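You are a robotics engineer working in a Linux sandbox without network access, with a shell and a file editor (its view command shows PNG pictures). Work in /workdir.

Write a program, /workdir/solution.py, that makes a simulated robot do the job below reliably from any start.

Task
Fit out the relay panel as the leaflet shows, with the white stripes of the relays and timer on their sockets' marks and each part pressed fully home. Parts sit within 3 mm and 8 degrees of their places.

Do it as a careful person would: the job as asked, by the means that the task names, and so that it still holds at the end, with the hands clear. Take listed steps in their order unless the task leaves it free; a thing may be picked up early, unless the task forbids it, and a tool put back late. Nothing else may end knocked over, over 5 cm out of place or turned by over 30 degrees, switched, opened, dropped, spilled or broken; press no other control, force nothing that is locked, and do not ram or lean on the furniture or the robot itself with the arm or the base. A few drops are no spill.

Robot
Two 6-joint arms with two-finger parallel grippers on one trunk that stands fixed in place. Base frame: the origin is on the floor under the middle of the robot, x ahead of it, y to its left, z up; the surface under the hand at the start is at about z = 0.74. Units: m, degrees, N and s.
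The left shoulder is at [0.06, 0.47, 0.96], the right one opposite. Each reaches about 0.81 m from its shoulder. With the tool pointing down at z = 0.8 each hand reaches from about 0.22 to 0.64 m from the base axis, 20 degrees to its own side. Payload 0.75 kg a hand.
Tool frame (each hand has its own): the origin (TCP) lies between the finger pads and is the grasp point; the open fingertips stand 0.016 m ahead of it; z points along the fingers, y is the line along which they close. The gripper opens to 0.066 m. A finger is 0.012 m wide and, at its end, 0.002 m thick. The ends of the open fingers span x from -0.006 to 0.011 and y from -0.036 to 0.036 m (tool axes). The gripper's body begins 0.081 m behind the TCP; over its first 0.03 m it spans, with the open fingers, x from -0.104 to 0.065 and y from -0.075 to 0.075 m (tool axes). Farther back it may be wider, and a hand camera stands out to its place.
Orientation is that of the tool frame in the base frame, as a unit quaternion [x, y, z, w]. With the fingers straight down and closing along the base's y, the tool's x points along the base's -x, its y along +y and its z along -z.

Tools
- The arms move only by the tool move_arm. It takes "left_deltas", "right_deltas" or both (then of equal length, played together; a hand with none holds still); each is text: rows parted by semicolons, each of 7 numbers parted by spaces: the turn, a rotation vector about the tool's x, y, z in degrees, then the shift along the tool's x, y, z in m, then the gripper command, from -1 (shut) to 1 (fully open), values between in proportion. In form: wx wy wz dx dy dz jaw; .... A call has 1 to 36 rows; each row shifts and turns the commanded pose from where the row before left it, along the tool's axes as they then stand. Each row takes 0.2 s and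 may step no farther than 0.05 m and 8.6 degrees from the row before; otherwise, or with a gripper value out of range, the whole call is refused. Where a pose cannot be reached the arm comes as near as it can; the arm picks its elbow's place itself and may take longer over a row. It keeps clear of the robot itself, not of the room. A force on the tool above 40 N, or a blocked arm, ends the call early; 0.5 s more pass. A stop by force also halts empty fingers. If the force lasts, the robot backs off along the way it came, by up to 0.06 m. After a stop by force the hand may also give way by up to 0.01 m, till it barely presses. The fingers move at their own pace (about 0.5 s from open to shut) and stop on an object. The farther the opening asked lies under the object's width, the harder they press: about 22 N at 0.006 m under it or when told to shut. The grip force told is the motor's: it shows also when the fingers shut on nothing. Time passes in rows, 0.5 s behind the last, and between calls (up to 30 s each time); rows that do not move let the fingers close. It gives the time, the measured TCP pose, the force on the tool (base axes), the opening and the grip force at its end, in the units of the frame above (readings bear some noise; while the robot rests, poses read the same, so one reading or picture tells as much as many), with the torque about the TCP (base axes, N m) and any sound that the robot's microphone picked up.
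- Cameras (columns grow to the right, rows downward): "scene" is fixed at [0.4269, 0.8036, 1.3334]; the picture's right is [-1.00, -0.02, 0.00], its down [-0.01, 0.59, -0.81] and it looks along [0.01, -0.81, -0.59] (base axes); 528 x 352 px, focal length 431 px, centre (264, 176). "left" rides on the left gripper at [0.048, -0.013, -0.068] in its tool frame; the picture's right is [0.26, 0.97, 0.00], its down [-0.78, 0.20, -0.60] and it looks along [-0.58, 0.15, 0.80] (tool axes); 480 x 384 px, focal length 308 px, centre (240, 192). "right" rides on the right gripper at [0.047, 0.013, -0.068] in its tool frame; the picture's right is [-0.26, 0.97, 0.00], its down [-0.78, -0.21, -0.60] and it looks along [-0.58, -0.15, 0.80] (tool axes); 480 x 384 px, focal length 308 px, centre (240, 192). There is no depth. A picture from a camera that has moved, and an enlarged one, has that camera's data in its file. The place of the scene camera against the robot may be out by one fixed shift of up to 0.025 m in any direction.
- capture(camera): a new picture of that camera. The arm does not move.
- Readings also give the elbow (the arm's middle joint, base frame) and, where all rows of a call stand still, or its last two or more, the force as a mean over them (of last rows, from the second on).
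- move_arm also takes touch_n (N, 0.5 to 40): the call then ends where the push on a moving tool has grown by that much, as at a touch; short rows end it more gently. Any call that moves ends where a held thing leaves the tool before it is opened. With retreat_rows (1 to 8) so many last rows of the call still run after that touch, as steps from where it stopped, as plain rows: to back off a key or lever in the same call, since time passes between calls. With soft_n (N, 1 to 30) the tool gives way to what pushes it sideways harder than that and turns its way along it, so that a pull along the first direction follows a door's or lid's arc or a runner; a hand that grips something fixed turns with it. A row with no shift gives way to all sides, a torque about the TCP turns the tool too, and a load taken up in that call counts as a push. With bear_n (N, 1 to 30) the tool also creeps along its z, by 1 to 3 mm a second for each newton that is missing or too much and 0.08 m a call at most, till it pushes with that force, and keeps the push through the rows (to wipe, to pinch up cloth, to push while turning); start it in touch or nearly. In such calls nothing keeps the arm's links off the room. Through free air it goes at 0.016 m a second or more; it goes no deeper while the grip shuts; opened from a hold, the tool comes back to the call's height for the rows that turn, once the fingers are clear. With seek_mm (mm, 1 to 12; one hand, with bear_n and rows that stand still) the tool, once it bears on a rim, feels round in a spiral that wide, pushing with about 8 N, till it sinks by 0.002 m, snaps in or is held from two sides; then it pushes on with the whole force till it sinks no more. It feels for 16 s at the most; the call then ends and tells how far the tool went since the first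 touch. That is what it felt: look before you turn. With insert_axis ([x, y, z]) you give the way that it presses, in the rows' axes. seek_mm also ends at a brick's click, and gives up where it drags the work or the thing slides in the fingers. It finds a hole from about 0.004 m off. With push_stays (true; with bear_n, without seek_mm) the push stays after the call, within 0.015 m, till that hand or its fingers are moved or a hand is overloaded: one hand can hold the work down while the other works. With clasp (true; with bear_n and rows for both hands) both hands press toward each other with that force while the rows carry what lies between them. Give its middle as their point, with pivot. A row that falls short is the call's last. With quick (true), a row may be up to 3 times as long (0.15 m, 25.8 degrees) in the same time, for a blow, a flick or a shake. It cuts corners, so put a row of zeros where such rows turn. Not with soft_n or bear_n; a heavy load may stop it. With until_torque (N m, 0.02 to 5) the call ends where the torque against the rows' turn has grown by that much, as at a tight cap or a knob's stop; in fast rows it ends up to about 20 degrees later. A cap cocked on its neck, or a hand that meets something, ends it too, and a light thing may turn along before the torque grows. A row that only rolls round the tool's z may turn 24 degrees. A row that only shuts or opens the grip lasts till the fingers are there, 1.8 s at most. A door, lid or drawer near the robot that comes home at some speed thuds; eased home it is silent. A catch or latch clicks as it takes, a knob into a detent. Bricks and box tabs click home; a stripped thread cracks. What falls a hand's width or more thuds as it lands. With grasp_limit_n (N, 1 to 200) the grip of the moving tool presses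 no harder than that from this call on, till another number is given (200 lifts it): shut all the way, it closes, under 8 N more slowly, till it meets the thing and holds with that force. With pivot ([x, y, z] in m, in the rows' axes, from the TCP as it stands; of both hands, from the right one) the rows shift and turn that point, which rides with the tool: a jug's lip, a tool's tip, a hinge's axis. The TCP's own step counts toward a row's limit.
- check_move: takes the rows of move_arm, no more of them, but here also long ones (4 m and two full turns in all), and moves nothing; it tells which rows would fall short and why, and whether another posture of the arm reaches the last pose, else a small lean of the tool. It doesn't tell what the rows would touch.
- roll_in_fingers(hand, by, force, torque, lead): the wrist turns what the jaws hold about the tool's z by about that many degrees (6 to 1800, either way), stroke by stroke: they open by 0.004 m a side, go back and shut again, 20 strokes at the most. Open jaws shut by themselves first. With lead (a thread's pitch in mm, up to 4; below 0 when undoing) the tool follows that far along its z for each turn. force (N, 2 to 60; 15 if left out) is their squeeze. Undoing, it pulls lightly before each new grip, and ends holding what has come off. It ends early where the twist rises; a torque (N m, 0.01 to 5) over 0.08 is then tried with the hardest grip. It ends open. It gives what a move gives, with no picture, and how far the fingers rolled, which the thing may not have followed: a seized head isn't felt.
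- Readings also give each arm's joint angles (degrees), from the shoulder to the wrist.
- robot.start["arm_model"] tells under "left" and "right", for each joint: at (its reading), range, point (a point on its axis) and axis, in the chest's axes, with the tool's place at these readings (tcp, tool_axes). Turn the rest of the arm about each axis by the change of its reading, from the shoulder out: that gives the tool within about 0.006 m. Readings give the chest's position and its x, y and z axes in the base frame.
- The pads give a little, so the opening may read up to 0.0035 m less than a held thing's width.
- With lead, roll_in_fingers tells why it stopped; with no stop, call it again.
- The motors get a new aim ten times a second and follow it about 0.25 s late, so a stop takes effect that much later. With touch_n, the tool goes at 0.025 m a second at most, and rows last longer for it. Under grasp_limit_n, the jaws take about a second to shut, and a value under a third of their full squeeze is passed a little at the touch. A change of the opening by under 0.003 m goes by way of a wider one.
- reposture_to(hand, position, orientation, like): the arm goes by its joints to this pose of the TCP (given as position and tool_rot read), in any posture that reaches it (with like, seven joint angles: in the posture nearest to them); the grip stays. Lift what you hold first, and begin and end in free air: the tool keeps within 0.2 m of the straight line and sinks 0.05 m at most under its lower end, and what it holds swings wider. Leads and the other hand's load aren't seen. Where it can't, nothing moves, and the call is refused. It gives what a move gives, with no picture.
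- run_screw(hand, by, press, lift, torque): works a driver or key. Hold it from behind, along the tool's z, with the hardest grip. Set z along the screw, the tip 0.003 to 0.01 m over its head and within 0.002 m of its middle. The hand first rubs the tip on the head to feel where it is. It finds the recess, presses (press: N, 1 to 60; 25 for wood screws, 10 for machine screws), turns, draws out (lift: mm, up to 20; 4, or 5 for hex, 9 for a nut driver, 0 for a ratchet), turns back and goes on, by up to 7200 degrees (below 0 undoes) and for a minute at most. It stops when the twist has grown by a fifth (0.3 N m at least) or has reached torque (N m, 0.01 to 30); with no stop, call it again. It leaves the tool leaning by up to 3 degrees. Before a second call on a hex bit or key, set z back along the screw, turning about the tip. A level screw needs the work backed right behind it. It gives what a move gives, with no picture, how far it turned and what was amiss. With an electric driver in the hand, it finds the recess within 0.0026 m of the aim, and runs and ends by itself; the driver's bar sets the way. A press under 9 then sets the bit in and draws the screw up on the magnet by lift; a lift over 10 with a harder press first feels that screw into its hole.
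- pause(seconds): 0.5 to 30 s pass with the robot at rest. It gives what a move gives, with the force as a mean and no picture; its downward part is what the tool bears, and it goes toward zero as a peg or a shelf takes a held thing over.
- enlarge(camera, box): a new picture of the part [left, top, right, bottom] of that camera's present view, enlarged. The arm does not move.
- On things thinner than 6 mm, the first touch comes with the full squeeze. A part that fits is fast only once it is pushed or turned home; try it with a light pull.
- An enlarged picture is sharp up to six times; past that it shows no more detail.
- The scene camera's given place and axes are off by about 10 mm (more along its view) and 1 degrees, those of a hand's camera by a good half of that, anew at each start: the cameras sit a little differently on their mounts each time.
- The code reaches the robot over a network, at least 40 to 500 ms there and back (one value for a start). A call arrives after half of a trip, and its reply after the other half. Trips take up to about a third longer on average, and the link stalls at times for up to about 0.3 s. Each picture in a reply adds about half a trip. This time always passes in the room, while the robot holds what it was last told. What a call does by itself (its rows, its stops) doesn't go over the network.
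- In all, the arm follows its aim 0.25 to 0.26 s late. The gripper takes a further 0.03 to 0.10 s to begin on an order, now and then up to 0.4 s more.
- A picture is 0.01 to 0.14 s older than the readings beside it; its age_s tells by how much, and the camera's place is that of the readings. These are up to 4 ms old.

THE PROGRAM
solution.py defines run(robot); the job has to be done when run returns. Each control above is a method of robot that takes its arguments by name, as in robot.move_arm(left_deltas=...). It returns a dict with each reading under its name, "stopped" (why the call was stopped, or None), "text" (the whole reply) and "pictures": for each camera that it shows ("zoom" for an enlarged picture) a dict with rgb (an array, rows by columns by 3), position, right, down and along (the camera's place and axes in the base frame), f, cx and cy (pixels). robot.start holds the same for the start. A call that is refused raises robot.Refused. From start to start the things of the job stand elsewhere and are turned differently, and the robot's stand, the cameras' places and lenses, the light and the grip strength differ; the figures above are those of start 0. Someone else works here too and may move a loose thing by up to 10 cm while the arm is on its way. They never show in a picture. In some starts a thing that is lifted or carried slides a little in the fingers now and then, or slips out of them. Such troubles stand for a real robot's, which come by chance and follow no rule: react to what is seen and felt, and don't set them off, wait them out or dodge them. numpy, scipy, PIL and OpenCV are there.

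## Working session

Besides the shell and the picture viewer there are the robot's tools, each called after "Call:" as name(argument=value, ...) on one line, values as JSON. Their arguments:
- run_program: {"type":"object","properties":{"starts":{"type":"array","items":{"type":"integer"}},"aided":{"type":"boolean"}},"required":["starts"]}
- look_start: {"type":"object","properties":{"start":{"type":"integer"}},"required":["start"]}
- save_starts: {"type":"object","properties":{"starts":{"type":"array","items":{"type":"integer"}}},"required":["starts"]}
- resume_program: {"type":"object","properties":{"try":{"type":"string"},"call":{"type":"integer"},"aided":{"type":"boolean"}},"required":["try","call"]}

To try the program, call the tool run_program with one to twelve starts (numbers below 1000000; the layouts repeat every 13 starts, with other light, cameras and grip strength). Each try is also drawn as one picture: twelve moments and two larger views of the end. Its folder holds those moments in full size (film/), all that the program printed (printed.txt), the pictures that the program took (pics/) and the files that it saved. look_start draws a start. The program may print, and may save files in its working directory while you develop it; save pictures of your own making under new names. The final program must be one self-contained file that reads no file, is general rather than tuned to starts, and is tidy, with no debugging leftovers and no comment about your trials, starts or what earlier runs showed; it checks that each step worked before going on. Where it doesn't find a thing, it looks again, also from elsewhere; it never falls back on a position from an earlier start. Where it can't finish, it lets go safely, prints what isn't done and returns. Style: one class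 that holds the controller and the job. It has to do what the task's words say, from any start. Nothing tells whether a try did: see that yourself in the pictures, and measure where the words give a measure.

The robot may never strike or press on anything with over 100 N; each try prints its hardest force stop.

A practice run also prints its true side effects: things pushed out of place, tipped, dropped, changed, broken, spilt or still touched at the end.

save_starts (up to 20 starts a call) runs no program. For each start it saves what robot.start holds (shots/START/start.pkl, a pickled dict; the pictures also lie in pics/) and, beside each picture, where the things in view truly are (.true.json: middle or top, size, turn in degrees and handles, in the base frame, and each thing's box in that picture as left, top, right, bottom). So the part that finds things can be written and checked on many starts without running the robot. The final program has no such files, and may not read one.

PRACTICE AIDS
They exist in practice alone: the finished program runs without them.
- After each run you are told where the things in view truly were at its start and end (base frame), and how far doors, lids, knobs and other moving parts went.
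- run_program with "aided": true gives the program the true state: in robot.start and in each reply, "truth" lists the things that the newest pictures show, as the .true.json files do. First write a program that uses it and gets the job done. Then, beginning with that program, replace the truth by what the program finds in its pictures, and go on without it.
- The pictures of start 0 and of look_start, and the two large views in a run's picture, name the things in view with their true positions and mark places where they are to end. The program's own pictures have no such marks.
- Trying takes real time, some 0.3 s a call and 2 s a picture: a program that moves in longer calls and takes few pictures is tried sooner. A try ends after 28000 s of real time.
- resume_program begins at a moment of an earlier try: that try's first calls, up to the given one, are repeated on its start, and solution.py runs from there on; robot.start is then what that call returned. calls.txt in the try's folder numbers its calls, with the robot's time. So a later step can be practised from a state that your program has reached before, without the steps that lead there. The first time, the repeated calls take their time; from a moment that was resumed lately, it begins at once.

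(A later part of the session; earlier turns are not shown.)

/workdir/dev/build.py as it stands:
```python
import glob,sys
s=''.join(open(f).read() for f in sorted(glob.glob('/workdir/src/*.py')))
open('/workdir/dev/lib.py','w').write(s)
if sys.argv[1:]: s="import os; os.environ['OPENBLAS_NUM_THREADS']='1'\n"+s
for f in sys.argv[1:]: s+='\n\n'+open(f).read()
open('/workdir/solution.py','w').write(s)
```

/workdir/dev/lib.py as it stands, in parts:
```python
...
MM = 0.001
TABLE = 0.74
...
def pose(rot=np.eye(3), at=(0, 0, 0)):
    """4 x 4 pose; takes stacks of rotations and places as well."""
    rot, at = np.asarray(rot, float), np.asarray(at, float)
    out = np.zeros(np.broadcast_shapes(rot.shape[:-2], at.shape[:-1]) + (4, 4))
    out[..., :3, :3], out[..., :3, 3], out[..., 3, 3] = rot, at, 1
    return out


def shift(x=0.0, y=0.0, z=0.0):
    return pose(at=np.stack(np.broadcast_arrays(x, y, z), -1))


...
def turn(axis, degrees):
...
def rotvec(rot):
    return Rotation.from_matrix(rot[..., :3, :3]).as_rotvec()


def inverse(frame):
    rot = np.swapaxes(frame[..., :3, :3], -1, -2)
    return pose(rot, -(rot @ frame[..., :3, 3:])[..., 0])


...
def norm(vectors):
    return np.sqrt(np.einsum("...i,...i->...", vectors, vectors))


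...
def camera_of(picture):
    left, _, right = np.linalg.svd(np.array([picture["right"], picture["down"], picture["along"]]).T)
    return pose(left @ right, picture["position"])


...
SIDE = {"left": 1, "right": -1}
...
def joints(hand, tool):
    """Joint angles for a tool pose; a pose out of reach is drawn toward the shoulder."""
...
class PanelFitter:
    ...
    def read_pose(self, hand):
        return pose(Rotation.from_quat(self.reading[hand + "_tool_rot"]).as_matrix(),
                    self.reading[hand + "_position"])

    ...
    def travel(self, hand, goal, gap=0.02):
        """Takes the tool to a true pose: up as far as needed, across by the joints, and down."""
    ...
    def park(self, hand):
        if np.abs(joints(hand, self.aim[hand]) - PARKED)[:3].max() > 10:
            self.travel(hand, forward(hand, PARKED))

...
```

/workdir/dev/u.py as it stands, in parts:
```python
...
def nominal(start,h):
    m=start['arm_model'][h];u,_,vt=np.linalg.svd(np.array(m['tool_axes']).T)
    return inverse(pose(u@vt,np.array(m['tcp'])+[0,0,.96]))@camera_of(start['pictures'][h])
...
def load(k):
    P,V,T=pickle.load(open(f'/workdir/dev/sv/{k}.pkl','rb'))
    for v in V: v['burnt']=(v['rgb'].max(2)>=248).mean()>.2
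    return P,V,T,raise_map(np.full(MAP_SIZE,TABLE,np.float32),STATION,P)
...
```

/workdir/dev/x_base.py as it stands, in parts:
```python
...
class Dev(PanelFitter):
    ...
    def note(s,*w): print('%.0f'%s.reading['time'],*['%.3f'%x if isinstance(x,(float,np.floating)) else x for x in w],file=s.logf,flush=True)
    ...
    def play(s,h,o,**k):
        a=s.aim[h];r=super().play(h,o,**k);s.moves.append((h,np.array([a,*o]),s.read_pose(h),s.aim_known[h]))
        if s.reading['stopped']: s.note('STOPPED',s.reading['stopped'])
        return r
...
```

Call:
run_program(starts=[55,59,60,62], aided=true)

```text
start 55: the program ran to its end; ended at 518 s after 256 calls; force stops 1, the hardest at 40 N; side effects: none; picture: runs/015_start55/film.png
truly, at the start (base frame, m): blue topped relay middle [0.296, 0.331, 0.756], turned 136.0 degrees; orange relay middle [0.679, 0.34, 0.772], turned 41.0 degrees; blue topped relay middle [0.397, 0.281, 0.756], turned 57.0 degrees; grey timer middle [0.475, 0.213, 0.768], turned 90.0 degrees; green fuse middle [0.354, 0.038, 0.747], turned 82.0 degrees; green fuse middle [0.387, 0.117, 0.747], turned 51.0 degrees; red fuse middle [0.377, -0.042, 0.747], turned 172.0 degrees; clear fuse cover middle [0.543, -0.098, 0.758], turned -87.0 degrees; clear fuse cover middle [0.296, -0.13, 0.758], turned 164.0 degrees; clear fuse cover middle [0.407, -0.3, 0.758], turned 10.0 degrees; red link plug middle [0.541, 0.206, 0.759], turned 118.0 degrees; yellow link plug middle [0.66, 0.125, 0.759], turned -67.0 degrees; blue link plug middle [0.692, 0.398, 0.759], turned 175.0 degrees; black link plug middle [0.3, 0.162, 0.759], turned 163.0 degrees; new blue coil middle [0.485, -0.36, 0.753], turned -82.0 degrees
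truly, at the end (base frame, m): blue topped relay middle [0.296, 0.331, 0.756], turned 136.0 degrees; orange relay middle [0.679, 0.34, 0.772], turned 41.0 degrees; blue topped relay middle [0.397, 0.281, 0.756], turned 57.0 degrees; grey timer middle [0.475, 0.217, 0.768], turned 90.0 degrees; green fuse middle [0.354, 0.038, 0.747], turned 82.0 degrees; green fuse middle [0.489, 0.162, 0.77], turned -90.0 degrees; red fuse middle [0.377, -0.042, 0.747], turned 172.0 degrees; clear fuse cover middle [0.543, -0.098, 0.758], turned -87.0 degrees; clear fuse cover middle [0.488, 0.162, 0.776], turned -90.0 degrees; clear fuse cover middle [0.407, -0.3, 0.758], turned 10.0 degrees; red link plug middle [0.513, 0.022, 0.772], turned 90.0 degrees; yellow link plug middle [0.31, -0.022, 0.759], turned -1.0 degrees; blue link plug middle [0.692, 0.398, 0.759], turned 175.0 degrees; black link plug middle [0.3, 0.162, 0.759], turned 163.0 degrees; grey arc cover middle [0.5, -0.52, 0.83], turned -90.0 degrees; red armature middle [0.5, -0.52, 0.812], turned -90.0 degrees

start 59: the program ran to its end; ended at 718 s after 365 calls; force stops 0; side effects: none; picture: runs/015_start59/film.png
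truly, at the start (base frame, m): blue topped relay middle [0.63, 0.146, 0.772], turned 98.0 degrees; orange relay middle [0.619, -0.057, 0.772], turned 84.0 degrees; blue topped relay middle [0.632, 0.073, 0.772], turned 16.0 degrees; grey timer middle [0.547, -0.06, 0.77], turned -160.0 degrees; green fuse middle [0.353, -0.236, 0.747], turned -3.0 degrees; green fuse middle [0.459, -0.538, 0.747], turned 13.0 degrees; red fuse middle [0.624, -0.114, 0.747], turned 53.0 degrees; clear fuse cover middle [0.302, -0.468, 0.758], turned 80.0 degrees; clear fuse cover middle [0.53, -0.51, 0.758], turned 143.0 degrees; clear fuse cover middle [0.615, -0.354, 0.758], turned -166.0 degrees; red link plug middle [0.347, -0.069, 0.759], turned -86.0 degrees; yellow link plug middle [0.539, -0.372, 0.759], turned -26.0 degrees; blue link plug middle [0.309, 0.071, 0.759], turned -177.0 degrees; black link plug middle [0.492, 0.127, 0.759], turned 67.0 degrees
truly, at the end (base frame, m): blue topped relay middle [0.534, -0.097, 0.791], turned -90.0 degrees; orange relay middle [0.619, -0.057, 0.772], turned 84.0 degrees; green fuse middle [0.459, -0.538, 0.747], turned 13.0 degrees; red fuse middle [0.624, -0.114, 0.747], turned 53.0 degrees; clear fuse cover middle [0.302, -0.468, 0.758], turned 80.0 degrees; clear fuse cover middle [0.438, -0.088, 0.776], turned -90.0 degrees; clear fuse cover middle [0.615, -0.354, 0.758], turned -166.0 degrees; red link plug middle [0.437, -0.211, 0.767], turned -85.0 degrees; yellow link plug middle [0.539, -0.372, 0.759], turned -26.0 degrees; blue link plug middle [0.309, 0.071, 0.759], turned -177.0 degrees; leaflet middle [0.791, -0.212, 0.873], turned -98.0 degrees; blue work shirt middle [0.467, 0.373, 0.784], its own corners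 (two of the hem, then the upper outer ends) [[0.373, 0.365, 0.744], [0.477, 0.392, 0.742], [0.386, 0.244, 0.752], [0.398, 0.432, 0.741]], the middle of its top edge [0.577, 0.341, 0.744], 12% lying open

start 60: the program ran to its end; ended at 228 s after 84 calls; force stops 0; side effects: none; picture: runs/015_start60/film.png
truly, at the start (base frame, m): blue topped relay middle [0.602, -0.068, 0.772], turned 153.0 degrees; orange relay middle [0.612, 0.234, 0.772], turned -34.0 degrees; blue topped relay middle [0.582, 0.069, 0.772], turned -20.0 degrees; grey timer middle [0.33, 0.059, 0.774], turned -161.0 degrees; green fuse middle [0.526, -0.25, 0.747], turned 65.0 degrees; green fuse middle [0.369, 0.211, 0.747], turned 108.0 degrees; red fuse middle [0.275, -0.17, 0.747], turned -17.0 degrees; clear fuse cover middle [0.341, -0.259, 0.758], turned 6.0 degrees; clear fuse cover middle [0.326, -0.047, 0.758], turned 14.0 degrees; clear fuse cover middle [0.637, -0.15, 0.758], turned 42.0 degrees; red link plug middle [0.621, 0.16, 0.759], turned -109.0 degrees; yellow link plug middle [0.396, 0.374, 0.759], turned 127.0 degrees; blue link plug middle [0.309, 0.333, 0.759], turned -75.0 degrees; black link plug middle [0.485, 0.215, 0.759], turned 33.0 degrees; new blue coil middle [0.435, -0.36, 0.753], turned -82.0 degrees; leaflet middle [0.777, 0.15, 0.873], turned -94.0 degrees
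truly, at the end (base frame, m): blue topped relay middle [0.602, -0.068, 0.772], turned 153.0 degrees; orange relay middle [0.612, 0.234, 0.772], turned -34.0 degrees; blue topped relay middle [0.582, 0.069, 0.772], turned -20.0 degrees; grey timer middle [0.33, 0.059, 0.774], turned -161.0 degrees; green fuse middle [0.526, -0.25, 0.747], turned 65.0 degrees; green fuse middle [0.27, 0.232, 0.747], turned -71.0 degrees; red fuse middle [0.275, -0.17, 0.747], turned -17.0 degrees; clear fuse cover middle [0.341, -0.259, 0.758], turned 6.0 degrees; clear fuse cover middle [0.326, -0.047, 0.758], turned 14.0 degrees; clear fuse cover middle [0.637, -0.15, 0.758], turned 42.0 degrees; red link plug middle [0.621, 0.16, 0.759], turned -109.0 degrees; yellow link plug middle [0.396, 0.374, 0.759], turned 127.0 degrees; blue link plug middle [0.309, 0.333, 0.759], turned -75.0 degrees; black link plug middle [0.485, 0.215, 0.759], turned 33.0 degrees; grey arc cover middle [0.45, -0.52, 0.83], turned -90.0 degrees; white coil retainer middle [0.45, -0.52, 0.79], turned -90.0 degrees

start 62: the program ran to its end; ended at 416 s after 206 calls; force stops 1, the hardest at 40 N; side effects: none; picture: runs/015_start62/film.png
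truly, at the start (base frame, m): blue topped relay middle [0.705, 0.198, 0.772], turned 76.0 degrees; orange relay middle [0.637, 0.074, 0.772], turned -100.0 degrees; blue topped relay middle [0.411, 0.063, 0.772], turned -178.0 degrees; grey timer middle [0.316, 0.065, 0.774], turned 133.0 degrees; green fuse middle [0.609, -0.378, 0.747], turned -120.0 degrees; green fuse middle [0.311, -0.441, 0.747], turned 139.0 degrees; red fuse middle [0.359, -0.325, 0.747], turned -9.0 degrees; clear fuse cover middle [0.357, -0.078, 0.758], turned 89.0 degrees; clear fuse cover middle [0.506, -0.325, 0.758], turned -152.0 degrees; clear fuse cover middle [0.631, -0.271, 0.758], turned 173.0 degrees; red link plug middle [0.617, 0.135, 0.759], turned -179.0 degrees; yellow link plug middle [0.587, -0.122, 0.759], turned 149.0 degrees; blue link plug middle [0.3, 0.169, 0.759], turned -135.0 degrees; black link plug middle [0.634, -0.039, 0.759], turned -71.0 degrees
truly, at the end (base frame, m): blue topped relay middle [0.705, 0.198, 0.772], turned 76.0 degrees; orange relay middle [0.637, 0.074, 0.772], turned -100.0 degrees; blue topped relay middle [0.411, 0.067, 0.765], turned -180.0 degrees; grey timer middle [0.316, 0.065, 0.774], turned 133.0 degrees; green fuse middle [0.439, 0.012, 0.77], turned -90.0 degrees; green fuse middle [0.311, -0.441, 0.747], turned 139.0 degrees; red fuse middle [0.359, -0.325, 0.747], turned -9.0 degrees; clear fuse cover middle [0.438, 0.012, 0.776], turned 90.0 degrees; clear fuse cover middle [0.506, -0.325, 0.758], turned -152.0 degrees; clear fuse cover middle [0.631, -0.271, 0.758], turned 173.0 degrees; red link plug middle [0.357, -0.06, 0.746], turned -81.0 degrees; yellow link plug middle [0.587, -0.122, 0.759], turned 149.0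 degrees; blue link plug middle [0.3, 0.169, 0.759], turned -135.0 degrees; grey arc cover middle [0.45, -0.67, 0.83], turned -90.0 degrees; new blue coil middle [0.435, -0.51, 0.753], turned -82.0 degrees; white coil retainer middle [0.45, -0.67, 0.79], turned -90.0 degrees
```

```bash
cd /workdir; grep -v sight runs/015_start59/log.txt | tail -n +15 | sed 's/  */ /g' | cut -c1-150 | head -150
```

```text
181 ==== MOVE fuse green 0.300 right [ 0.36 -0.23 0.75]
193 close 29 0.841 [0.72 0.78 1. ] [ 0. 0.85 0.06 -1.29 -0.06 -0.04]
196 settle [-1.67 -1.92 1.68] [-0.41 -0.01 0.29]
198 settle [ 0.35 -1.44 0.19] [-0.33 0.07 0.29]
200 settle [-0.87 0.77 0.29] [-0.34 0.07 0.29]
202 at grasp [0.24 1.8 0.17] [-1.81 -0.17 -0.16 -0.31 0.1 0.24] [-2.7, -1.4, 1.9]
204 shut 0.013 0.014 [-2.92 -1.26 0.01 -0.06 -0.31 -0.24] 24.400
205 held 30 0.729 [0.62 0.81] [ 0.94 0.02 -0.5 -1.06 -0.33 -0.27] 0.013
205 dest 0.802 True
210 held 31 0.782 [0.46 0.87] [ 0.03 -0.08 -0.08 -0.8 0.6 0.3 ] 0.013
210 line 0.716 [ 1.24 -0.05 1.37] [0.14 0.11 0.03] miss [-0.59 -3.99 18.88 0.99 0.42 -0.3 ]
212 settle [0.59 1.32 7.39] [-0.72 -0.07 -0.12]
214 settle [-0.53 -2.6 -3.88] [-0.16 0.4 -0.13]
217 settle [0.56 0.85 1.79] [-0.38 0.05 -0.12]
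219 settle [0.59 0.28 1.38] [-0.61 -0.18 -0.09]
221 settle [-2.55 -2.89 -1.9 ] [-0.16 0.3 0. ]
223 settle [0.63 1.7 0.59] [-0.05 0.29 -0.16]
223 held 32 0.804 [0.45 0.88] [ 0.04 0.04 -0.02 -0.5 -0.37 -0.12] 0.013
223 line 0.686 [ 1.31 -0.04 1.16] [0.11 0.07 0.04] miss [ 0.92 1.92 0.84 0.63 -0.06 0.38]
226 settle [1.82 2.04 0.99] [-0.35 0.12 0.16]
228 settle [0.52 1.45 0.26] [-0.46 -0.11 0.19]
230 settle [ 0.33 -1.94 -1.41] [-0.11 0.33 0.04]
233 settle [0.98 2.39 3.75] [-0.68 -0.34 0.21]
235 settle [-0.99 -0.33 0.96] [-0.68 -0.24 0.11]
237 settle [-1.99 -2.34 -3.62] [-0.11 0.23 0.07]
237 held 33 0.788 [0.44 0.87] [ 0.03 0.01 -0.1 -0.46 0.16 -0.03] 0.013
237 line 0.695 [ 1.36 -0.05 1.24] [0.08 0.09 0.02] miss [-1.67 -1.47 -3.78 0.64 0.35 -0. ]
240 settle [-0.23 -0.11 0.62] [-0.59 -0.31 0.07]
240 held 34 0.796 [0.46 0.87] [-0.06 -0.02 0.13 -0.09 0.2 -0. ] 0.013
240 line 0.684 [ 1.11 -0.27 1.55] [0.09 0.11 0.04] miss [ 0.36 0.09 0.46 0.74 -0.16 -0.09]
240 tilt 10.156
241 z 14.6 [-0.16 -1.96 14.89 0.78 -0.12 -0.21] [0. 0. 0.] []
242 z 12.1 [-0.81 -2.2 9.4 0.33 0.12 -0.09] [-4.3 -4.8 -0.3] []
244 z 9.6 [-1.12 -2.12 7.18 0.22 0.12 -0.09] [-4.9 -5.2 -0.4] []
245 z 7.1 [-0.88 -0.83 6.75 0.33 0.01 -0.1 ] [-5.7 -6.2 1.2] []
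246 z 4.6 [-0.58 -0.63 5.37 0.33 0.01 -0.1 ] [-7.8 -7.5 4.4] []
248 z 2.1 [-0.48 -0.68 4.96 0.33 0.01 -0.1 ] [-4.8 -5.4 7.1] []
249 z -0.4 [ 0.15 -0.38 4.39 0.44 -0.11 -0.11] [-7.2 -6.4 8.8] []
250 z -2.9 [ 0.68 -0.23 2.7 0.55 -0.23 -0.12] [-4.3 -4.2 9.2] []
251 z -5.4 [ 0.78 0.25 -0.17 0.44 -0.23 -0.12] [-11.8 -11.8 12.8] ['heard: snap']
253 z -7.9 [ 0.88 0.26 -0.27 0.44 -0.23 -0.12] [-12.4 -12.4 14.8] []
254 z -10.4 [ 0.88 0.26 -0.27 0.44 -0.23 -0.12] [-6.9 -6.1 16.7] []
255 z -12.9 [ 0.99 0.37 -0.45 0.44 -0.23 -0.01] [-14.2 -14.5 20.2] []
256 z -15.4 [ 1.19 0.21 -0.89 0.32 -0.23 -0.01] [-8.6 -9.5 19.4] []
258 z -17.9 [ 1.6 0.2 -2.43 0.21 -0.33 -0.13] [-13.4 -13.7 21.4] []
259 z -20.4 [ 2.72 0.34 -4.22 0.21 -0.34 -0.01] [-15.5 -15.5 22.5] []
260 z -22.9 [ 2.73 0.32 -4.22 0.21 -0.35 0.1 ] [-12. -12.8 25.6] []
261 z -25.4 [ 2.83 0.33 -4.32 0.21 -0.35 0.1 ] [-16. -15.2 28.3] []
261 held 35 0.796 [0.45 0.89] [ 1.32 -0.17 -3.7 0.96 -0.2 -0.31] 0.013
261 truth pressed (array([-41., 102., 30.]), -90.0, 6)
267 truth (array([-41., 102., 30.]), -90.0, 5) [-41.02 101.67 30.35]
267 ==== MOVE cover grey -0.000 right [ 0.53 -0.51 0.76]
274 close 37 0.784 [0.61 0.84 1. ] [ 0.17 -0.76 -0.09 -0.34 0.23 0.03]
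277 settle [1.23 0.36 4.66] [ 0.01 -0.37 0.26]
279 settle [-1.8 -0.73 -1.16] [-0.55 -0.01 0.27]
281 settle [ 1.29 -0.45 0.76] [-0.19 -0.22 0.26]
284 settle [ 0.76 -0.45 0.75] [-0.25 -0.12 0.26]
286 at grasp [ 2.63 -0.04 2.4 ] [-1.55 -2.13 -2.39 -0.03 -0.25 0.3 ] [0.0, 0.3, 3.0]
287 shut 0.011 0.012 [-1.59 -2.22 -2.12 0.18 -0.4 0.1 ] 24.000
289 held 38 0.743 [0.41 0.84] [ 0.7 -0.15 -0.3 0.54 0.41 0.01] 0.011
289 dest 0.000 True
294 held 39 0.767 [0.39 0.83] [ 0.14 0.11 -0.36 -0.73 -0.13 -0.11] 0.011
294 line 0.769 [-1.76 -0.18 1.55] [0.13 0.05 0.05] miss [-2.03 -2.17 22.25 0.34 0.3 -0.15]
296 settle [ 2.42 -0.87 6.03] [ 0.18 -0.07 0.14]
299 settle [-0.01 0.49 1.26] [0.29 0.04 0.16]
301 settle [-0.13 0.6 1.38] [0.28 0.16 0.05]
303 settle [-0.08 0.19 -0.85] [ 0.29 -0.07 0.17]
303 held 40 0.744 [0.38 0.82] [-0.02 -0.06 -0.01 -0.5 0.1 -0.07] 0.011
303 line 0.761 [-1.56 -0.23 1.69] [0.1 0.06 0.02] miss [ 2.62 0.12 -0.69 0.27 -0.04 0.04]
306 settle [0.04 1.03 1.73] [ 0.39 0.41 -0.05]
308 settle [0.03 0.02 0.65] [ 0.39 0.52 -0.04]
308 held 41 0.741 [0.4 0.82] [-0.01 0.02 0.02 0.07 0.01 0. ] 0.011
308 line 0.760 [-1.76 -0.16 1.57] [0.07 0.09 0.03] miss [ 2.43 0.09 0.87 -0.47 0.36 0.04]
311 settle [-0.05 -0.24 -0.76] [0.49 0.45 0.09]
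311 held 42 0.743 [0.39 0.82] [ 0.01 -0. -0. -0.07 -0.02 -0.01] 0.011
311 line 0.760 [-1.58 -0.19 1.68] [0.09 0.02 0.03] miss [ 2.75 0.13 -0.53 -0.35 0.25 -0. ]
313 settle [-1.62 -2.79 -3.56] [-0.05 0.01 0.09]
316 settle [1.86 2.48 2.63] [0.41 0.35 0.06]
318 settle [-0.64 -0.43 -0.3 ] [0.29 0.24 0.08]
320 settle [-0.14 -0.51 -1.41] [0.18 0.23 0.08]
322 settle [-1.53 0.31 -0.53] [ 0.18 0.12 -0.04]
325 settle [-0.12 -0.7 -0.13] [0.18 0.12 0.08]
325 tilt 0.978
326 z 21.0 [ 0.3 0.77 19.06 -0.06 0.01 -0.09] [0. 0. 0.] []
327 z 18.5 [-0.48 -0.29 18.61 -0.29 0.24 -0.09] [ 0.9 1.2 -0.2] []
328 z 16.0 [-0.5 -1.06 17.33 -0.4 0.24 -0.1 ] [ 1.1 2.1 -0.3] []
330 z 13.5 [-0.58 -0.85 15.94 -0.4 0.36 -0.11] [1.5 1.1 1.7] []
331 z 11.0 [-2.1 0.48 11.64 -0.28 0.36 -0.23] [1. 1.4 0.4] []
332 z 8.5 [-1.81 0.4 10.66 -0.39 0.37 -0.23] [ 2.4 1.3 -1.1] []
334 z 6.0 [-1.92 0.7 6.75 -0.27 0.36 -0.24] [ 0.4 -0.2 -0.4] []
335 z 3.5 [-1.85 0.51 4.44 -0.27 0.25 -0.25] [ 1.3 0.1 -0.2] []
336 z 1.0 [-2.16 0.42 1.85 -0.27 0.25 -0.25] [0.6 1.8 0.4] []
337 z -1.5 [-2.14 0.33 0.96 -0.27 0.37 -0.25] [ 0.8 -0.2 2.6] ['heard: snap']
338 z -4.0 [-2.55 0.35 -0.14 -0.27 0.37 -0.37] [2.8 2.4 8.1] []
340 z -6.5 [-2.74 0.07 -0.11 -0.38 0.48 -0.38] [ 0.6 0.5 10.4] []
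341 z -9.0 [-2.74 -0.03 -0.21 -0.38 0.48 -0.38] [-1.6 -2.1 12.2] []
342 z -11.5 [-2.85 -0.21 -0.19 -0.49 0.49 -0.38] [-2.9 -4.5 16.5] []
344 z -14.0 [-3.03 -0.2 -0.18 -0.49 0.6 -0.38] [-4.7 -5.8 20.5] []
345 z -16.5 [-3.03 -0.3 -0.28 -0.49 0.6 -0.38] [-7.2 -9.2 24.5] []
346 z -19.0 [-3.13 -0.29 -0.28 -0.49 0.6 -0.49] [-8.7 -9.3 27.5] []
347 z -21.5 [-3.05 -0.47 -0.47 -0.6 0.6 -0.5 ] [ -9.6 -11.5 27. ] []
348 z -24.0 [-4.05 -0.42 -1.63 -0.72 0.72 -0.62] [-11.2 -12.7 28. ] []
350 z -26.5 [-4.63 -0.38 -2.79 -0.82 0.95 -0.63] [-10.8 -13.2 28.1] []
350 held 43 0.502 [0.42 0.71] [-0.53 0.63 -5.32 2.81 5.49 -0.45] 0.011
350 truth pressed (array([-42., 102., 36.]), -90.0, 0)
355 truth (array([-42., 102., 36.]), -90.0, 0) [-43.7 101.73 36.38]
355 ==== MOVE plug red -0.000 right [ 0.35 -0.07 0.76]
362 close 45 1.163 [0.89 0.85 1. ] [ 0.22 0.74 0.36 0.12 -0.85 -0.41]
364 settle [-0.23 0.57 7.38] [ 0.04 -0.39 0.01]
367 settle [ 0.2 1.13 -0.8 ] [ 0.12 -0.3 0.02]
369 settle [-0.43 -0.49 -0.12] [-0.05 -0.15 -0.06]
371 at grasp [0.7 1.1 1.11] [-1.05 -0.78 -1.1 0.24 -0.52 -0.01] [0.0, -0.5, 2.8]
372 shut 0.012 0.013 [-1.16 -0.66 -0.39 0.22 -0.36 -0.01] 24.200
374 held 46 0.767 [0.81 0.85] [ 1.54 -0.1 -0.9 -1.48 0.17 0.66] 0.012
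374 dest 0.001 True
377 held 47 0.741 [0.73 0.85] [ 0.07 -0. -0.14 0.05 0.05 0.14] 0.012
377 line 0.742 [-0.43 0.65 1.29] [-0.07 0.09 0. ] miss [-0.28 4.45 17.98 0.12 0.11 0.23]
379 settle [1.29 1.05 5.41] [ 0.07 -0.08 -0.21]
382 settle [-0.27 -0.46 1.42] [ 0.16 -0.15 -0.19]
384 settle [-1.27 -2.22 0.71] [-0. 0.01 -0.03]
386 settle [-0.95 1.09 -1.68] [-0.01 0.01 -0.19]
388 settle [ 0.56 -1.02 0.22] [-0. 0.01 -0.2 ]
391 settle [-0.69 0.47 -0.29] [-0.09 0.08 -0.2 ]
391 held 48 0.732 [0.74 0.84] [-0. 0.01 0.01 0.44 0.12 -0.13] 0.012
391 line 0.721 [-0.24 0.63 1.19] [-0.06 0.08 0.02] miss [-1.74 2.09 -0.06 -0.08 -0.19 0.26]
393 settle [-0.86 0.2 0.58] [-0.24 0.44 -0.01]
395 settle [2.07 0.38 1.29] [ 0.02 0.21 -0.01]
398 settle [-1.05 -0.03 -0.51] [0.02 0.21 0.01]
400 settle [ 0.84 -0.07 2.29] [0.19 0.05 0. ]
402 settle [-0.14 -0.09 -1.9 ] [ 0.19 0.06 -0.15]
404 settle [ 0.06 0.52 -0.2 ] [ 0.19 0.05 -0.15]
404 held 49 0.747 [0.72 0.84] [ 0.03 -0. -0.05 0.27 0.03 -0.02] 0.012
404 line 0.722 [-0.43 0.61 1.35] [-0.05 0.1 0.03] miss [-0.66 1.98 -0.22 0.08 -0.4 0.25]
407 settle [-2.1 -0.64 -2.14] [-0.4 0. -0.16]
409 settle [ 1.42 -1.34 0.55] [-0.4 -0. -0.17]
411 settle [2.77 1.4 2.17] [-0. -0.08 -0.18]
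414 settle [-1.05 0.99 -0.63] [-0. -0.07 -0.16]
416 settle [-1.58 -1.58 -1.44] [-0.32 0.08 -0.16]
418 settle [1.08 0.73 0.96] [-0.24 -0.16 -0.17]
418 held 50 0.755 [0.73 0.85] [-0. 0.02 0.01 0.13 0.04 -0.12] 0.012
418 line 0.722 [-0.34 0.57 1.13] [-0.07 0.09 0.01] miss [0.06 2.3 1.2 0.18 0.15 0.36]
421 settle [0.57 0.33 0.57] [-0.2 -0.06 -0.31]
423 settle [1.76 0.26 1.78] [ 0.04 -0.14 -0.15]
425 settle [-1.61 0.96 -0.03] [-0.12 -0.14 -0.3 ]
427 settle [-0.37 -0.08 -0.92] [-0.04 -0.06 -0.3 ]
427 tilt 0.604
429 z 17.3 [ 0.05 1.01 16.39 0.13 -0.05 0.29] [0. 0. 0.] []
430 z 14.8 [ 0.23 1.11 16.1 0.13 -0.04 0.13] [-2.1 -1.4 5.4] []
431 z 12.3 [ 0.57 1.24 16.2 0.21 -0.13 0.13] [-4.1 -1.5 7.4] []
432 z 9.8 [ 1.28 1.86 16.01 0.29 -0.37 0.13] [-3.7 -1.9 10.8] []
```

```bash
cd /workdir && grep -v -E "sight|settle" runs/015_start59/log.txt | awk '$1>431' | sed 's/  */ /g' | cut -c1-130 | grep -v -E "held" | head -80; cd dev; cat > t_tmp.py <<'E'
from u import *
for k in range(8):
    d=pickle.load(open(f'/workdir/shots/{k}/start.pkl','rb'))
    for h in SIDE:
        T=pose(Rotation.from_quat(d[h+'_tool_rot']).as_matrix(),d[h+'_position']);M=inverse(T)@camera_of(d['pictures'][h]);q=np.array(d[h+'_joint angles'])
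        print(k,h,M[:3,3]*1e3,rotvec(M)*57.3,nominal(d,h)[:3,3]*1e3,end=' | ')
    print()
print(d['left_position'],d['left_tool_rot'],d['pictures']['left']['position'],d['pictures']['left']['right'])
E
python3 t_tmp.py
```

```text
432 z 9.8 [ 1.28 1.86 16.01 0.29 -0.37 0.13] [-3.7 -1.9 10.8] []
434 z 7.3 [ 1.96 2.51 16.12 0.45 -0.53 0.13] [-4.9 -2.8 14.2] []
435 z 4.8 [ 2.6 2.83 15.73 0.53 -0.62 0.12] [-4.5 -2.9 17.8] []
436 z 2.3 [ 3.74 3.27 15.65 0.68 -0.95 0.12] [-4.5 -3.1 20.6] []
437 z -0.2 [ 5.51 4.37 15.38 1. -1.28 0.12] [-3.5 -2. 21.1] []
439 z -2.7 [ 6.01 4.69 15.59 1.08 -1.52 0.11] [-5.3 -2.7 22.1] []
440 z -5.2 [ 6.89 5.23 15.31 1.23 -1.69 0.11] [-5.7 -3.6 23.6] []
441 z -7.7 [ 7.67 6.19 15.32 1.39 -1.85 0.11] [-7.5 -4. 25.8] []
442 z -10.2 [ 8.73 7. 14.95 1.47 -2.25 0.1 ] [-7.6 -4.4 28.3] []
442 truth pressed (array([-11., -28., 45.]), -90.0, 1)
447 truth (array([-43., -21., 27.]), -85.0, 180) [-18.29 -35.45 29.38]
447 ==== MOVE relay grey 8.178 right [ 0.55 -0.06 0.77]
457 close 53 1.333 [1.02 0.85 1. ] [ 0.67 1.34 1.2 -1.24 -0.61 0.88]
464 at grasp [ 0.46 -0.85 -0.28] [-0.33 -0.8 -0.51 0.45 0.39 -0.04] [-8.4, -4.0, 3.4]
466 shut 0.034 0.033 [-0.71 -0.37 -0.43 0.19 0.32 0.06] 23.600
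467 dest 3.953 False
472 line 0.829 [-0.14 -0.18 2.13] [0.13 0.14 0.03] miss [-0.44 -1.49 14.11 -2.55 0.33 0.17]
485 line 0.827 [ 0.22 -0.14 2.07] [ 0.13 0.09 -0.01] miss [-0.1 1.15 2.84 -1.2 -0.85 -0.16]
499 line 0.805 [0.06 0.12 1.83] [ 0.12 -0.03 -0.12] miss [-2.25 -0.15 0.21 0.11 0.2 0.28]
513 line 0.818 [-0.07 -0.13 2.08] [ 0.13 0.05 -0.02] miss [ 0.44 1.35 0.48 -0.09 -0.42 0.07]
526 tilt 31.184
528 STOPPED stopped in row 7 (right hand): the force on the tool changed by as much as was asked; the commanded pose now lies on t
528 lowered [-1.98 5.65 9.54 0.71 0.22 -0.39]
532 truth (array([-72., 148., 16.]), 1.0, 90) [-61.52 201.8 40.18]
532 ==== MOVE relay blue 5.315 left [0.63 0.15 0.77]
547 close 60 1.281 [0.94 0.88 1. ] [ 0.43 0.18 0.5 0.11 0.07 -0.97]
559 at grasp [-0.45 0.27 0.36] [-0.12 -0.33 -0.53 -0.37 0.4 -0.44] [-1.8, 0.9, 2.4]
560 shut 0.032 0.033 [ 0.22 -0.44 -0.15 -0.34 0.65 -0.56] 23.700
562 dest 4.660 False
572 line 0.771 [ 0.09 0.49 -0.12] [-0.1 -0.28 0.19] miss [ 2.65 -4.02 20.4 -1.54 -1.16 -0.56]
586 line 0.754 [ 0.42 0.62 -0.4 ] [-0.19 -0.1 0.2 ] miss [ 1.85 0.09 -0.65 0.18 0.46 -0.73]
599 line 0.756 [0.11 0.61 0.12] [-0.27 -0.05 0.3 ] miss [-0.78 -2.64 1.85 -0.3 -0.48 -0.53]
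611 line 0.750 [-0.1 0.61 -0.14] [-0.22 -0.23 0.28] miss [ 1.09 0.78 0.75 0.27 -0.19 -0.31]
618 tilt 35.713
620 lowered [-0.69 -1.63 0.94 -0.2 -0.12 -0.33]
623 truth (array([-61., 268., 37.]), -15.0, 0) [-61.57 268.39 35.96]
623 ==== MOVE relay blue 0.796 right [0.42 0.08 0.78]
638 close 67 0.780 [0.6 0.85 1. ] [ 0.11 -0.76 2.72 0.32 -0.43 -0.16]
649 at grasp [0.5 3.75 4.51] [-5.52 0.48 -2. 0.4 -0.51 -0.02] [0.7, 1.6, 1.2]
651 shut 0.032 0.033 [-6.12 0.67 -1.8 0.17 -0.89 0.16] 23.900
652 dest 0.188 True
657 line 0.680 [ 0.46 -0.25 1.71] [-0.06 0.39 -0.06] miss [ 0.81 2.36 20.74 0.52 -0.83 -0.03]
671 line 0.692 [ 0.63 -0.38 1.8 ] [0.12 0.23 0.09] miss [ 1.2 1.35 2.76 0.09 0.24 -0.32]
684 line 0.688 [ 0.51 -0.67 1.98] [0.2 0.29 0.17] miss [ 0.62 1.18 0.02 0.42 -0.07 -0.11]
689 line 0.695 [ 0.56 -0.64 1.62] [0.22 0.26 0.18] miss [-0.19 -0.28 0.76 0.11 0.28 0.01]
689 tilt 24.302
691 z 14.8 [ 0.7 0.75 16.28 0.33 0.03 -0.12] [0. 0. 0.] []
692 z 12.3 [ 0.91 0.17 13.26 0.11 0.15 -0.17] [-3.8 -2.7 -0.1] []
693 z 9.8 [ 1.82 0.28 12.58 0.17 0.03 0.08] [-1.8 -2.9 1.4] []
695 z 7.3 [ 1.9 0.38 12.37 0.17 -0.08 0.08] [-5.5 -5.3 5. ] []
696 z 4.8 [ 2.48 0.81 12.26 0.11 -0.33 0.3 ] [-5.7 -4.4 7.2] []
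697 z 2.3 [ 3.45 0.67 12.05 0.08 -0.55 0.41] [-6.4 -4.9 8.5] []
698 z -0.2 [ 5.14 0.94 11.56 0.19 -0.78 0.43] [-3.9 -3.6 8.1] []
700 z -2.7 [ 5.75 0.58 7.37 0.48 -0.76 -0.33] [-4.5 -4.5 7.8] []
701 z -5.2 [ 6.15 0.17 5.98 0.62 -0.9 -0.43] [-1.6 -1.5 9.1] []
702 z -7.7 [ 6.64 0.34 5.49 0.73 -1.01 -0.41] [-6.2 -4.3 11.2] []
703 z -10.2 [ 7.84 0.33 4.99 0.72 -1.12 -0.41] [-5. -5. 12.9] []
705 z -12.7 [ 8.83 0.39 4.5 0.7 -1.24 -0.3 ] [-9.6 -8.4 14.9] []
706 z -15.2 [ 9.93 0.63 4.11 0.78 -1.49 -0.16] [-5.7 -5.7 15.9] []
707 z -17.7 [11.21 0.68 3.92 0.87 -1.72 -0.03] [-7.3 -6.6 17. ] []
709 z -20.2 [11.92 0.99 3.11 0.89 -1.85 -0.14] [-8.1 -6.6 18.8] []
710 z -22.7 [12.9 1.01 2.83 0.95 -2.08 0.1 ] [-8.8 -7.8 18.8] []
711 z -25.2 [13.99 1.37 2.14 1.06 -2.33 0.12] [-8.3 -8.6 20.9] []
712 z -27.7 [15.09 1.37 1.94 1.05 -2.44 0.12] [-12.6 -9.9 22.2] []
712 truth pressed (array([58., 93., 50.]), -90.0, 17)
718 truth (array([54., 93., 51.]), -90.0, 9) [50.3 92.35 44.92]
0 left [ 47.62 -12.69 -67.12] [-31.27 -24.07  72.48] [ 47.57 -12.85 -67.26] | 0 right [ 46.59  12.87 -67.09] [-25.68 -33.42 100.85] [ 46.66  12.92 -67.16] | 
1 left [ 47.82 -12.68 -67.38] [-31.14 -23.86  72.36] [ 47.96 -12.58 -67.25] | 1 right [ 47.95  11.59 -66.97] [-25.63 -33.16 100.77] [ 48.11  11.55 -66.91] | 
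2 left [ 47.49 -12.85 -67.44] [-31.2  -23.94  72.33] [ 47.47 -12.64 -67.45] | 2 right [ 47.39  13.3  -67.25] [-25.75 -33.32 100.77] [ 47.41  13.4  -67.34] | 
3 left [ 47.78 -12.72 -67.26] [-31.2  -23.96  72.57] [ 47.88 -12.52 -67.36] | 3 right [ 47.07  11.81 -67.15] [-25.56 -33.35 100.87] [ 47.18  11.83 -67.08] | 
4 left [ 47.19 -12.25 -67.54] [-31.19 -23.92  72.46] [ 47.29 -12.38 -67.43] | 4 right [ 47.95  12.64 -67.6 ] [-25.59 -33.3  100.86] [ 48.18  12.45 -67.42] | 
5 left [ 47.76 -12.42 -66.96] [-31.08 -24.02  72.37] [ 47.72 -12.47 -67.19] | 5 right [ 48.61  12.12 -66.94] [-25.51 -33.46 100.77] [ 48.66  12.04 -66.92] | 
6 left [ 47.88 -12.66 -67.03] [-31.1  -24.08  72.46] [ 47.74 -12.55 -67.06] | 6 right [ 48.35  11.59 -66.75] [-25.6  -33.53 100.84] [ 48.34  11.7  -66.98] | 
7 left [ 47.25 -12.44 -67.5 ] [-31.11 -23.74  72.46] [ 47.37 -12.39 -67.32] | 7 right [ 48.38  13.39 -67.31] [-25.59 -33.23 100.77] [ 48.43  13.48 -67.28] | 
[0.2771, 0.0811, 1.0619] [0.002, 1.0, 0.007, -0.003] [0.23 0.07 1.13] [-0.25  0.97  0.02]
```

```bash
cd /workdir
cat > dev/x_tmp.py <<'E'
def run(robot):
    s=Dev(robot);h='right';s.park('left');s.ground[:]=TABLE+.075
    g=shift(.44,-.09,.88)@turn('y',180)@turn('z',20);s.travel(h,g);o=s.aim[h];A=turn('z',joints(h,o)[0])[:3,:3]
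    up=lambda z:shift(z=z*MM)@o;back=pose(at=A@[-.008,-.004,.022])@o
    def rep(t):
        T=s.read_pose(h);s.note(t,(T[:3,3]-s.aim[h][:3,3])@A*1e3,np.array(s.reading[h+'_wrist_force'])@A,np.array(s.reading[h+'_ft_torque'])@A,joints(h,T)-joints(h,s.aim[h]))
    B=[back]*2+[up(18),up(10),up(3),o,o]
    s.play(h,B);rep('0');s.note(s.reading['text']);s.note(list(s.reading))
    for k in range(4): s.play(h,[o]*3);rep('A')
    for k in range(6): s.play(h,[up(.05),o,o,o]);rep('B')
    for k in range(8): s.play(h,[up(-k-1)]*3);rep('C')
    for k in range(7): s.play(h,B);rep('D')
    for k in range(7): s.play(h,[back]*2+[up(z) for z in(18,14,11,9,7,6,5,4,3,2,1,0,0,0)]);rep('E')
    for k in range(7): s.play(h,[back]*2+[up(18),up(10),up(3),o]);rep('F')
    for k in range(6):
        s.play(h,[back]*2+[up(18)]);s.reading=robot.reposture_to(hand=h,position=o[:3,3].tolist(),like=s.reading[h+'_joint angles'],orientation=Rotation.from_matrix(o[:3,:3]).as_quat().tolist());s.aim[h]=o;rep('G')
    for k in range(6):
        s.play(h,[back]*2+[up(18)]);s.play(h,[up(10),o,o,o],touch_n=35);rep('H')
E
python3 dev/build.py dev/x_base.py dev/x_tmp.py; cd dev; cat > t_tmp.py <<'E'
from u import *
for k in (59,55):
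  d=pickle.load(open(f'/workdir/runs/015_start{k}/data.pkl','rb'))
  for h in SIDE:
    R=np.array([m[2] for m in d['moves'] if m[0]==h]);o=[]
    for v in d['views']:
        if v['hand']==h:
            i=(norm(R[:,:3,3]-v['told'][:3,3])+.05*norm(R[:,:3,0]-v['told'][:3,0])).argmin();o.append(np.r_[(R[i,:3,3]-v['told'][:3,3])*1e3,R[i,:3,:3].ravel()])
    o=np.array(o);A=np.concatenate([np.c_[np.eye(3),r.reshape(3,3)] for r in o[:,3:]]);b=o[:,:3].ravel();x=np.linalg.lstsq(A,b,rcond=None)[0];print(k,h,x,b.std(),(A@x-b).std(),np.median(abs(A@x-b)))
E
python3 t_tmp.py
```

```text
59 left [ 0.03 -0.17  0.5   0.12 -0.11  0.8 ] 0.39575774819904064 0.17791257397220522 0.1354860699946014
59 right [ 0.84 -0.08  0.74  1.18 -0.04  0.93] 0.8250983053711534 0.2730371664522635 0.13699298886406663
55 left [-0.09 -0.17  0.42 -0.12  0.14  0.16] 0.2957945809084288 0.17390217194045887 0.11761314282619784
55 right [ 0.72 -0.85  0.44  0.59  0.87  0.68] 1.039852194834991 0.1564620737093337 0.09092972633085061
```

Call:
run_program(starts=[59], aided=true)

```text
start 59: the program ran to its end; ended at 120 s after 68 calls; force stops 0; side effects: none; picture: runs/016_start59/film.png
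truly, at the start (base frame, m): blue topped relay middle [0.63, 0.146, 0.772], turned 98.0 degrees; orange relay middle [0.619, -0.057, 0.772], turned 84.0 degrees; blue topped relay middle [0.632, 0.073, 0.772], turned 16.0 degrees; grey timer middle [0.547, -0.06, 0.77], turned -160.0 degrees; green fuse middle [0.353, -0.236, 0.747], turned -3.0 degrees; green fuse middle [0.459, -0.538, 0.747], turned 13.0 degrees; red fuse middle [0.624, -0.114, 0.747], turned 53.0 degrees; clear fuse cover middle [0.302, -0.468, 0.758], turned 80.0 degrees; clear fuse cover middle [0.53, -0.51, 0.758], turned 143.0 degrees; clear fuse cover middle [0.615, -0.354, 0.758], turned -166.0 degrees; red link plug middle [0.347, -0.069, 0.759], turned -86.0 degrees; yellow link plug middle [0.539, -0.372, 0.759], turned -26.0 degrees; blue link plug middle [0.309, 0.071, 0.759], turned -177.0 degrees; black link plug middle [0.492, 0.127, 0.759], turned 67.0 degrees
truly, at the end (base frame, m): blue topped relay middle [0.63, 0.146, 0.772], turned 98.0 degrees; orange relay middle [0.619, -0.057, 0.772], turned 84.0 degrees; blue topped relay middle [0.632, 0.073, 0.772], turned 16.0 degrees; grey timer middle [0.547, -0.06, 0.77], turned -160.0 degrees; green fuse middle [0.353, -0.236, 0.747], turned -3.0 degrees; green fuse middle [0.459, -0.538, 0.747], turned 13.0 degrees; red fuse middle [0.624, -0.114, 0.747], turned 53.0 degrees; clear fuse cover middle [0.302, -0.468, 0.758], turned 80.0 degrees; clear fuse cover middle [0.53, -0.51, 0.758], turned 143.0 degrees; clear fuse cover middle [0.615, -0.354, 0.758], turned -166.0 degrees; red link plug middle [0.347, -0.069, 0.759], turned -86.0 degrees; yellow link plug middle [0.539, -0.372, 0.759], turned -26.0 degrees; blue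 link plug middle [0.309, 0.071, 0.759], turned -177.0 degrees; black link plug middle [0.492, 0.127, 0.759], turned 67.0 degrees; leaflet middle [0.791, -0.212, 0.873], turned -98.0 degrees; blue work shirt middle [0.467, 0.373, 0.784], its own corners (two of the hem, then the upper outer ends) [[0.373, 0.365, 0.744], [0.477, 0.392, 0.742], [0.386, 0.244, 0.752], [0.398, 0.432, 0.741]], the middle of its top edge [0.577, 0.341, 0.744], 12% lying open
```

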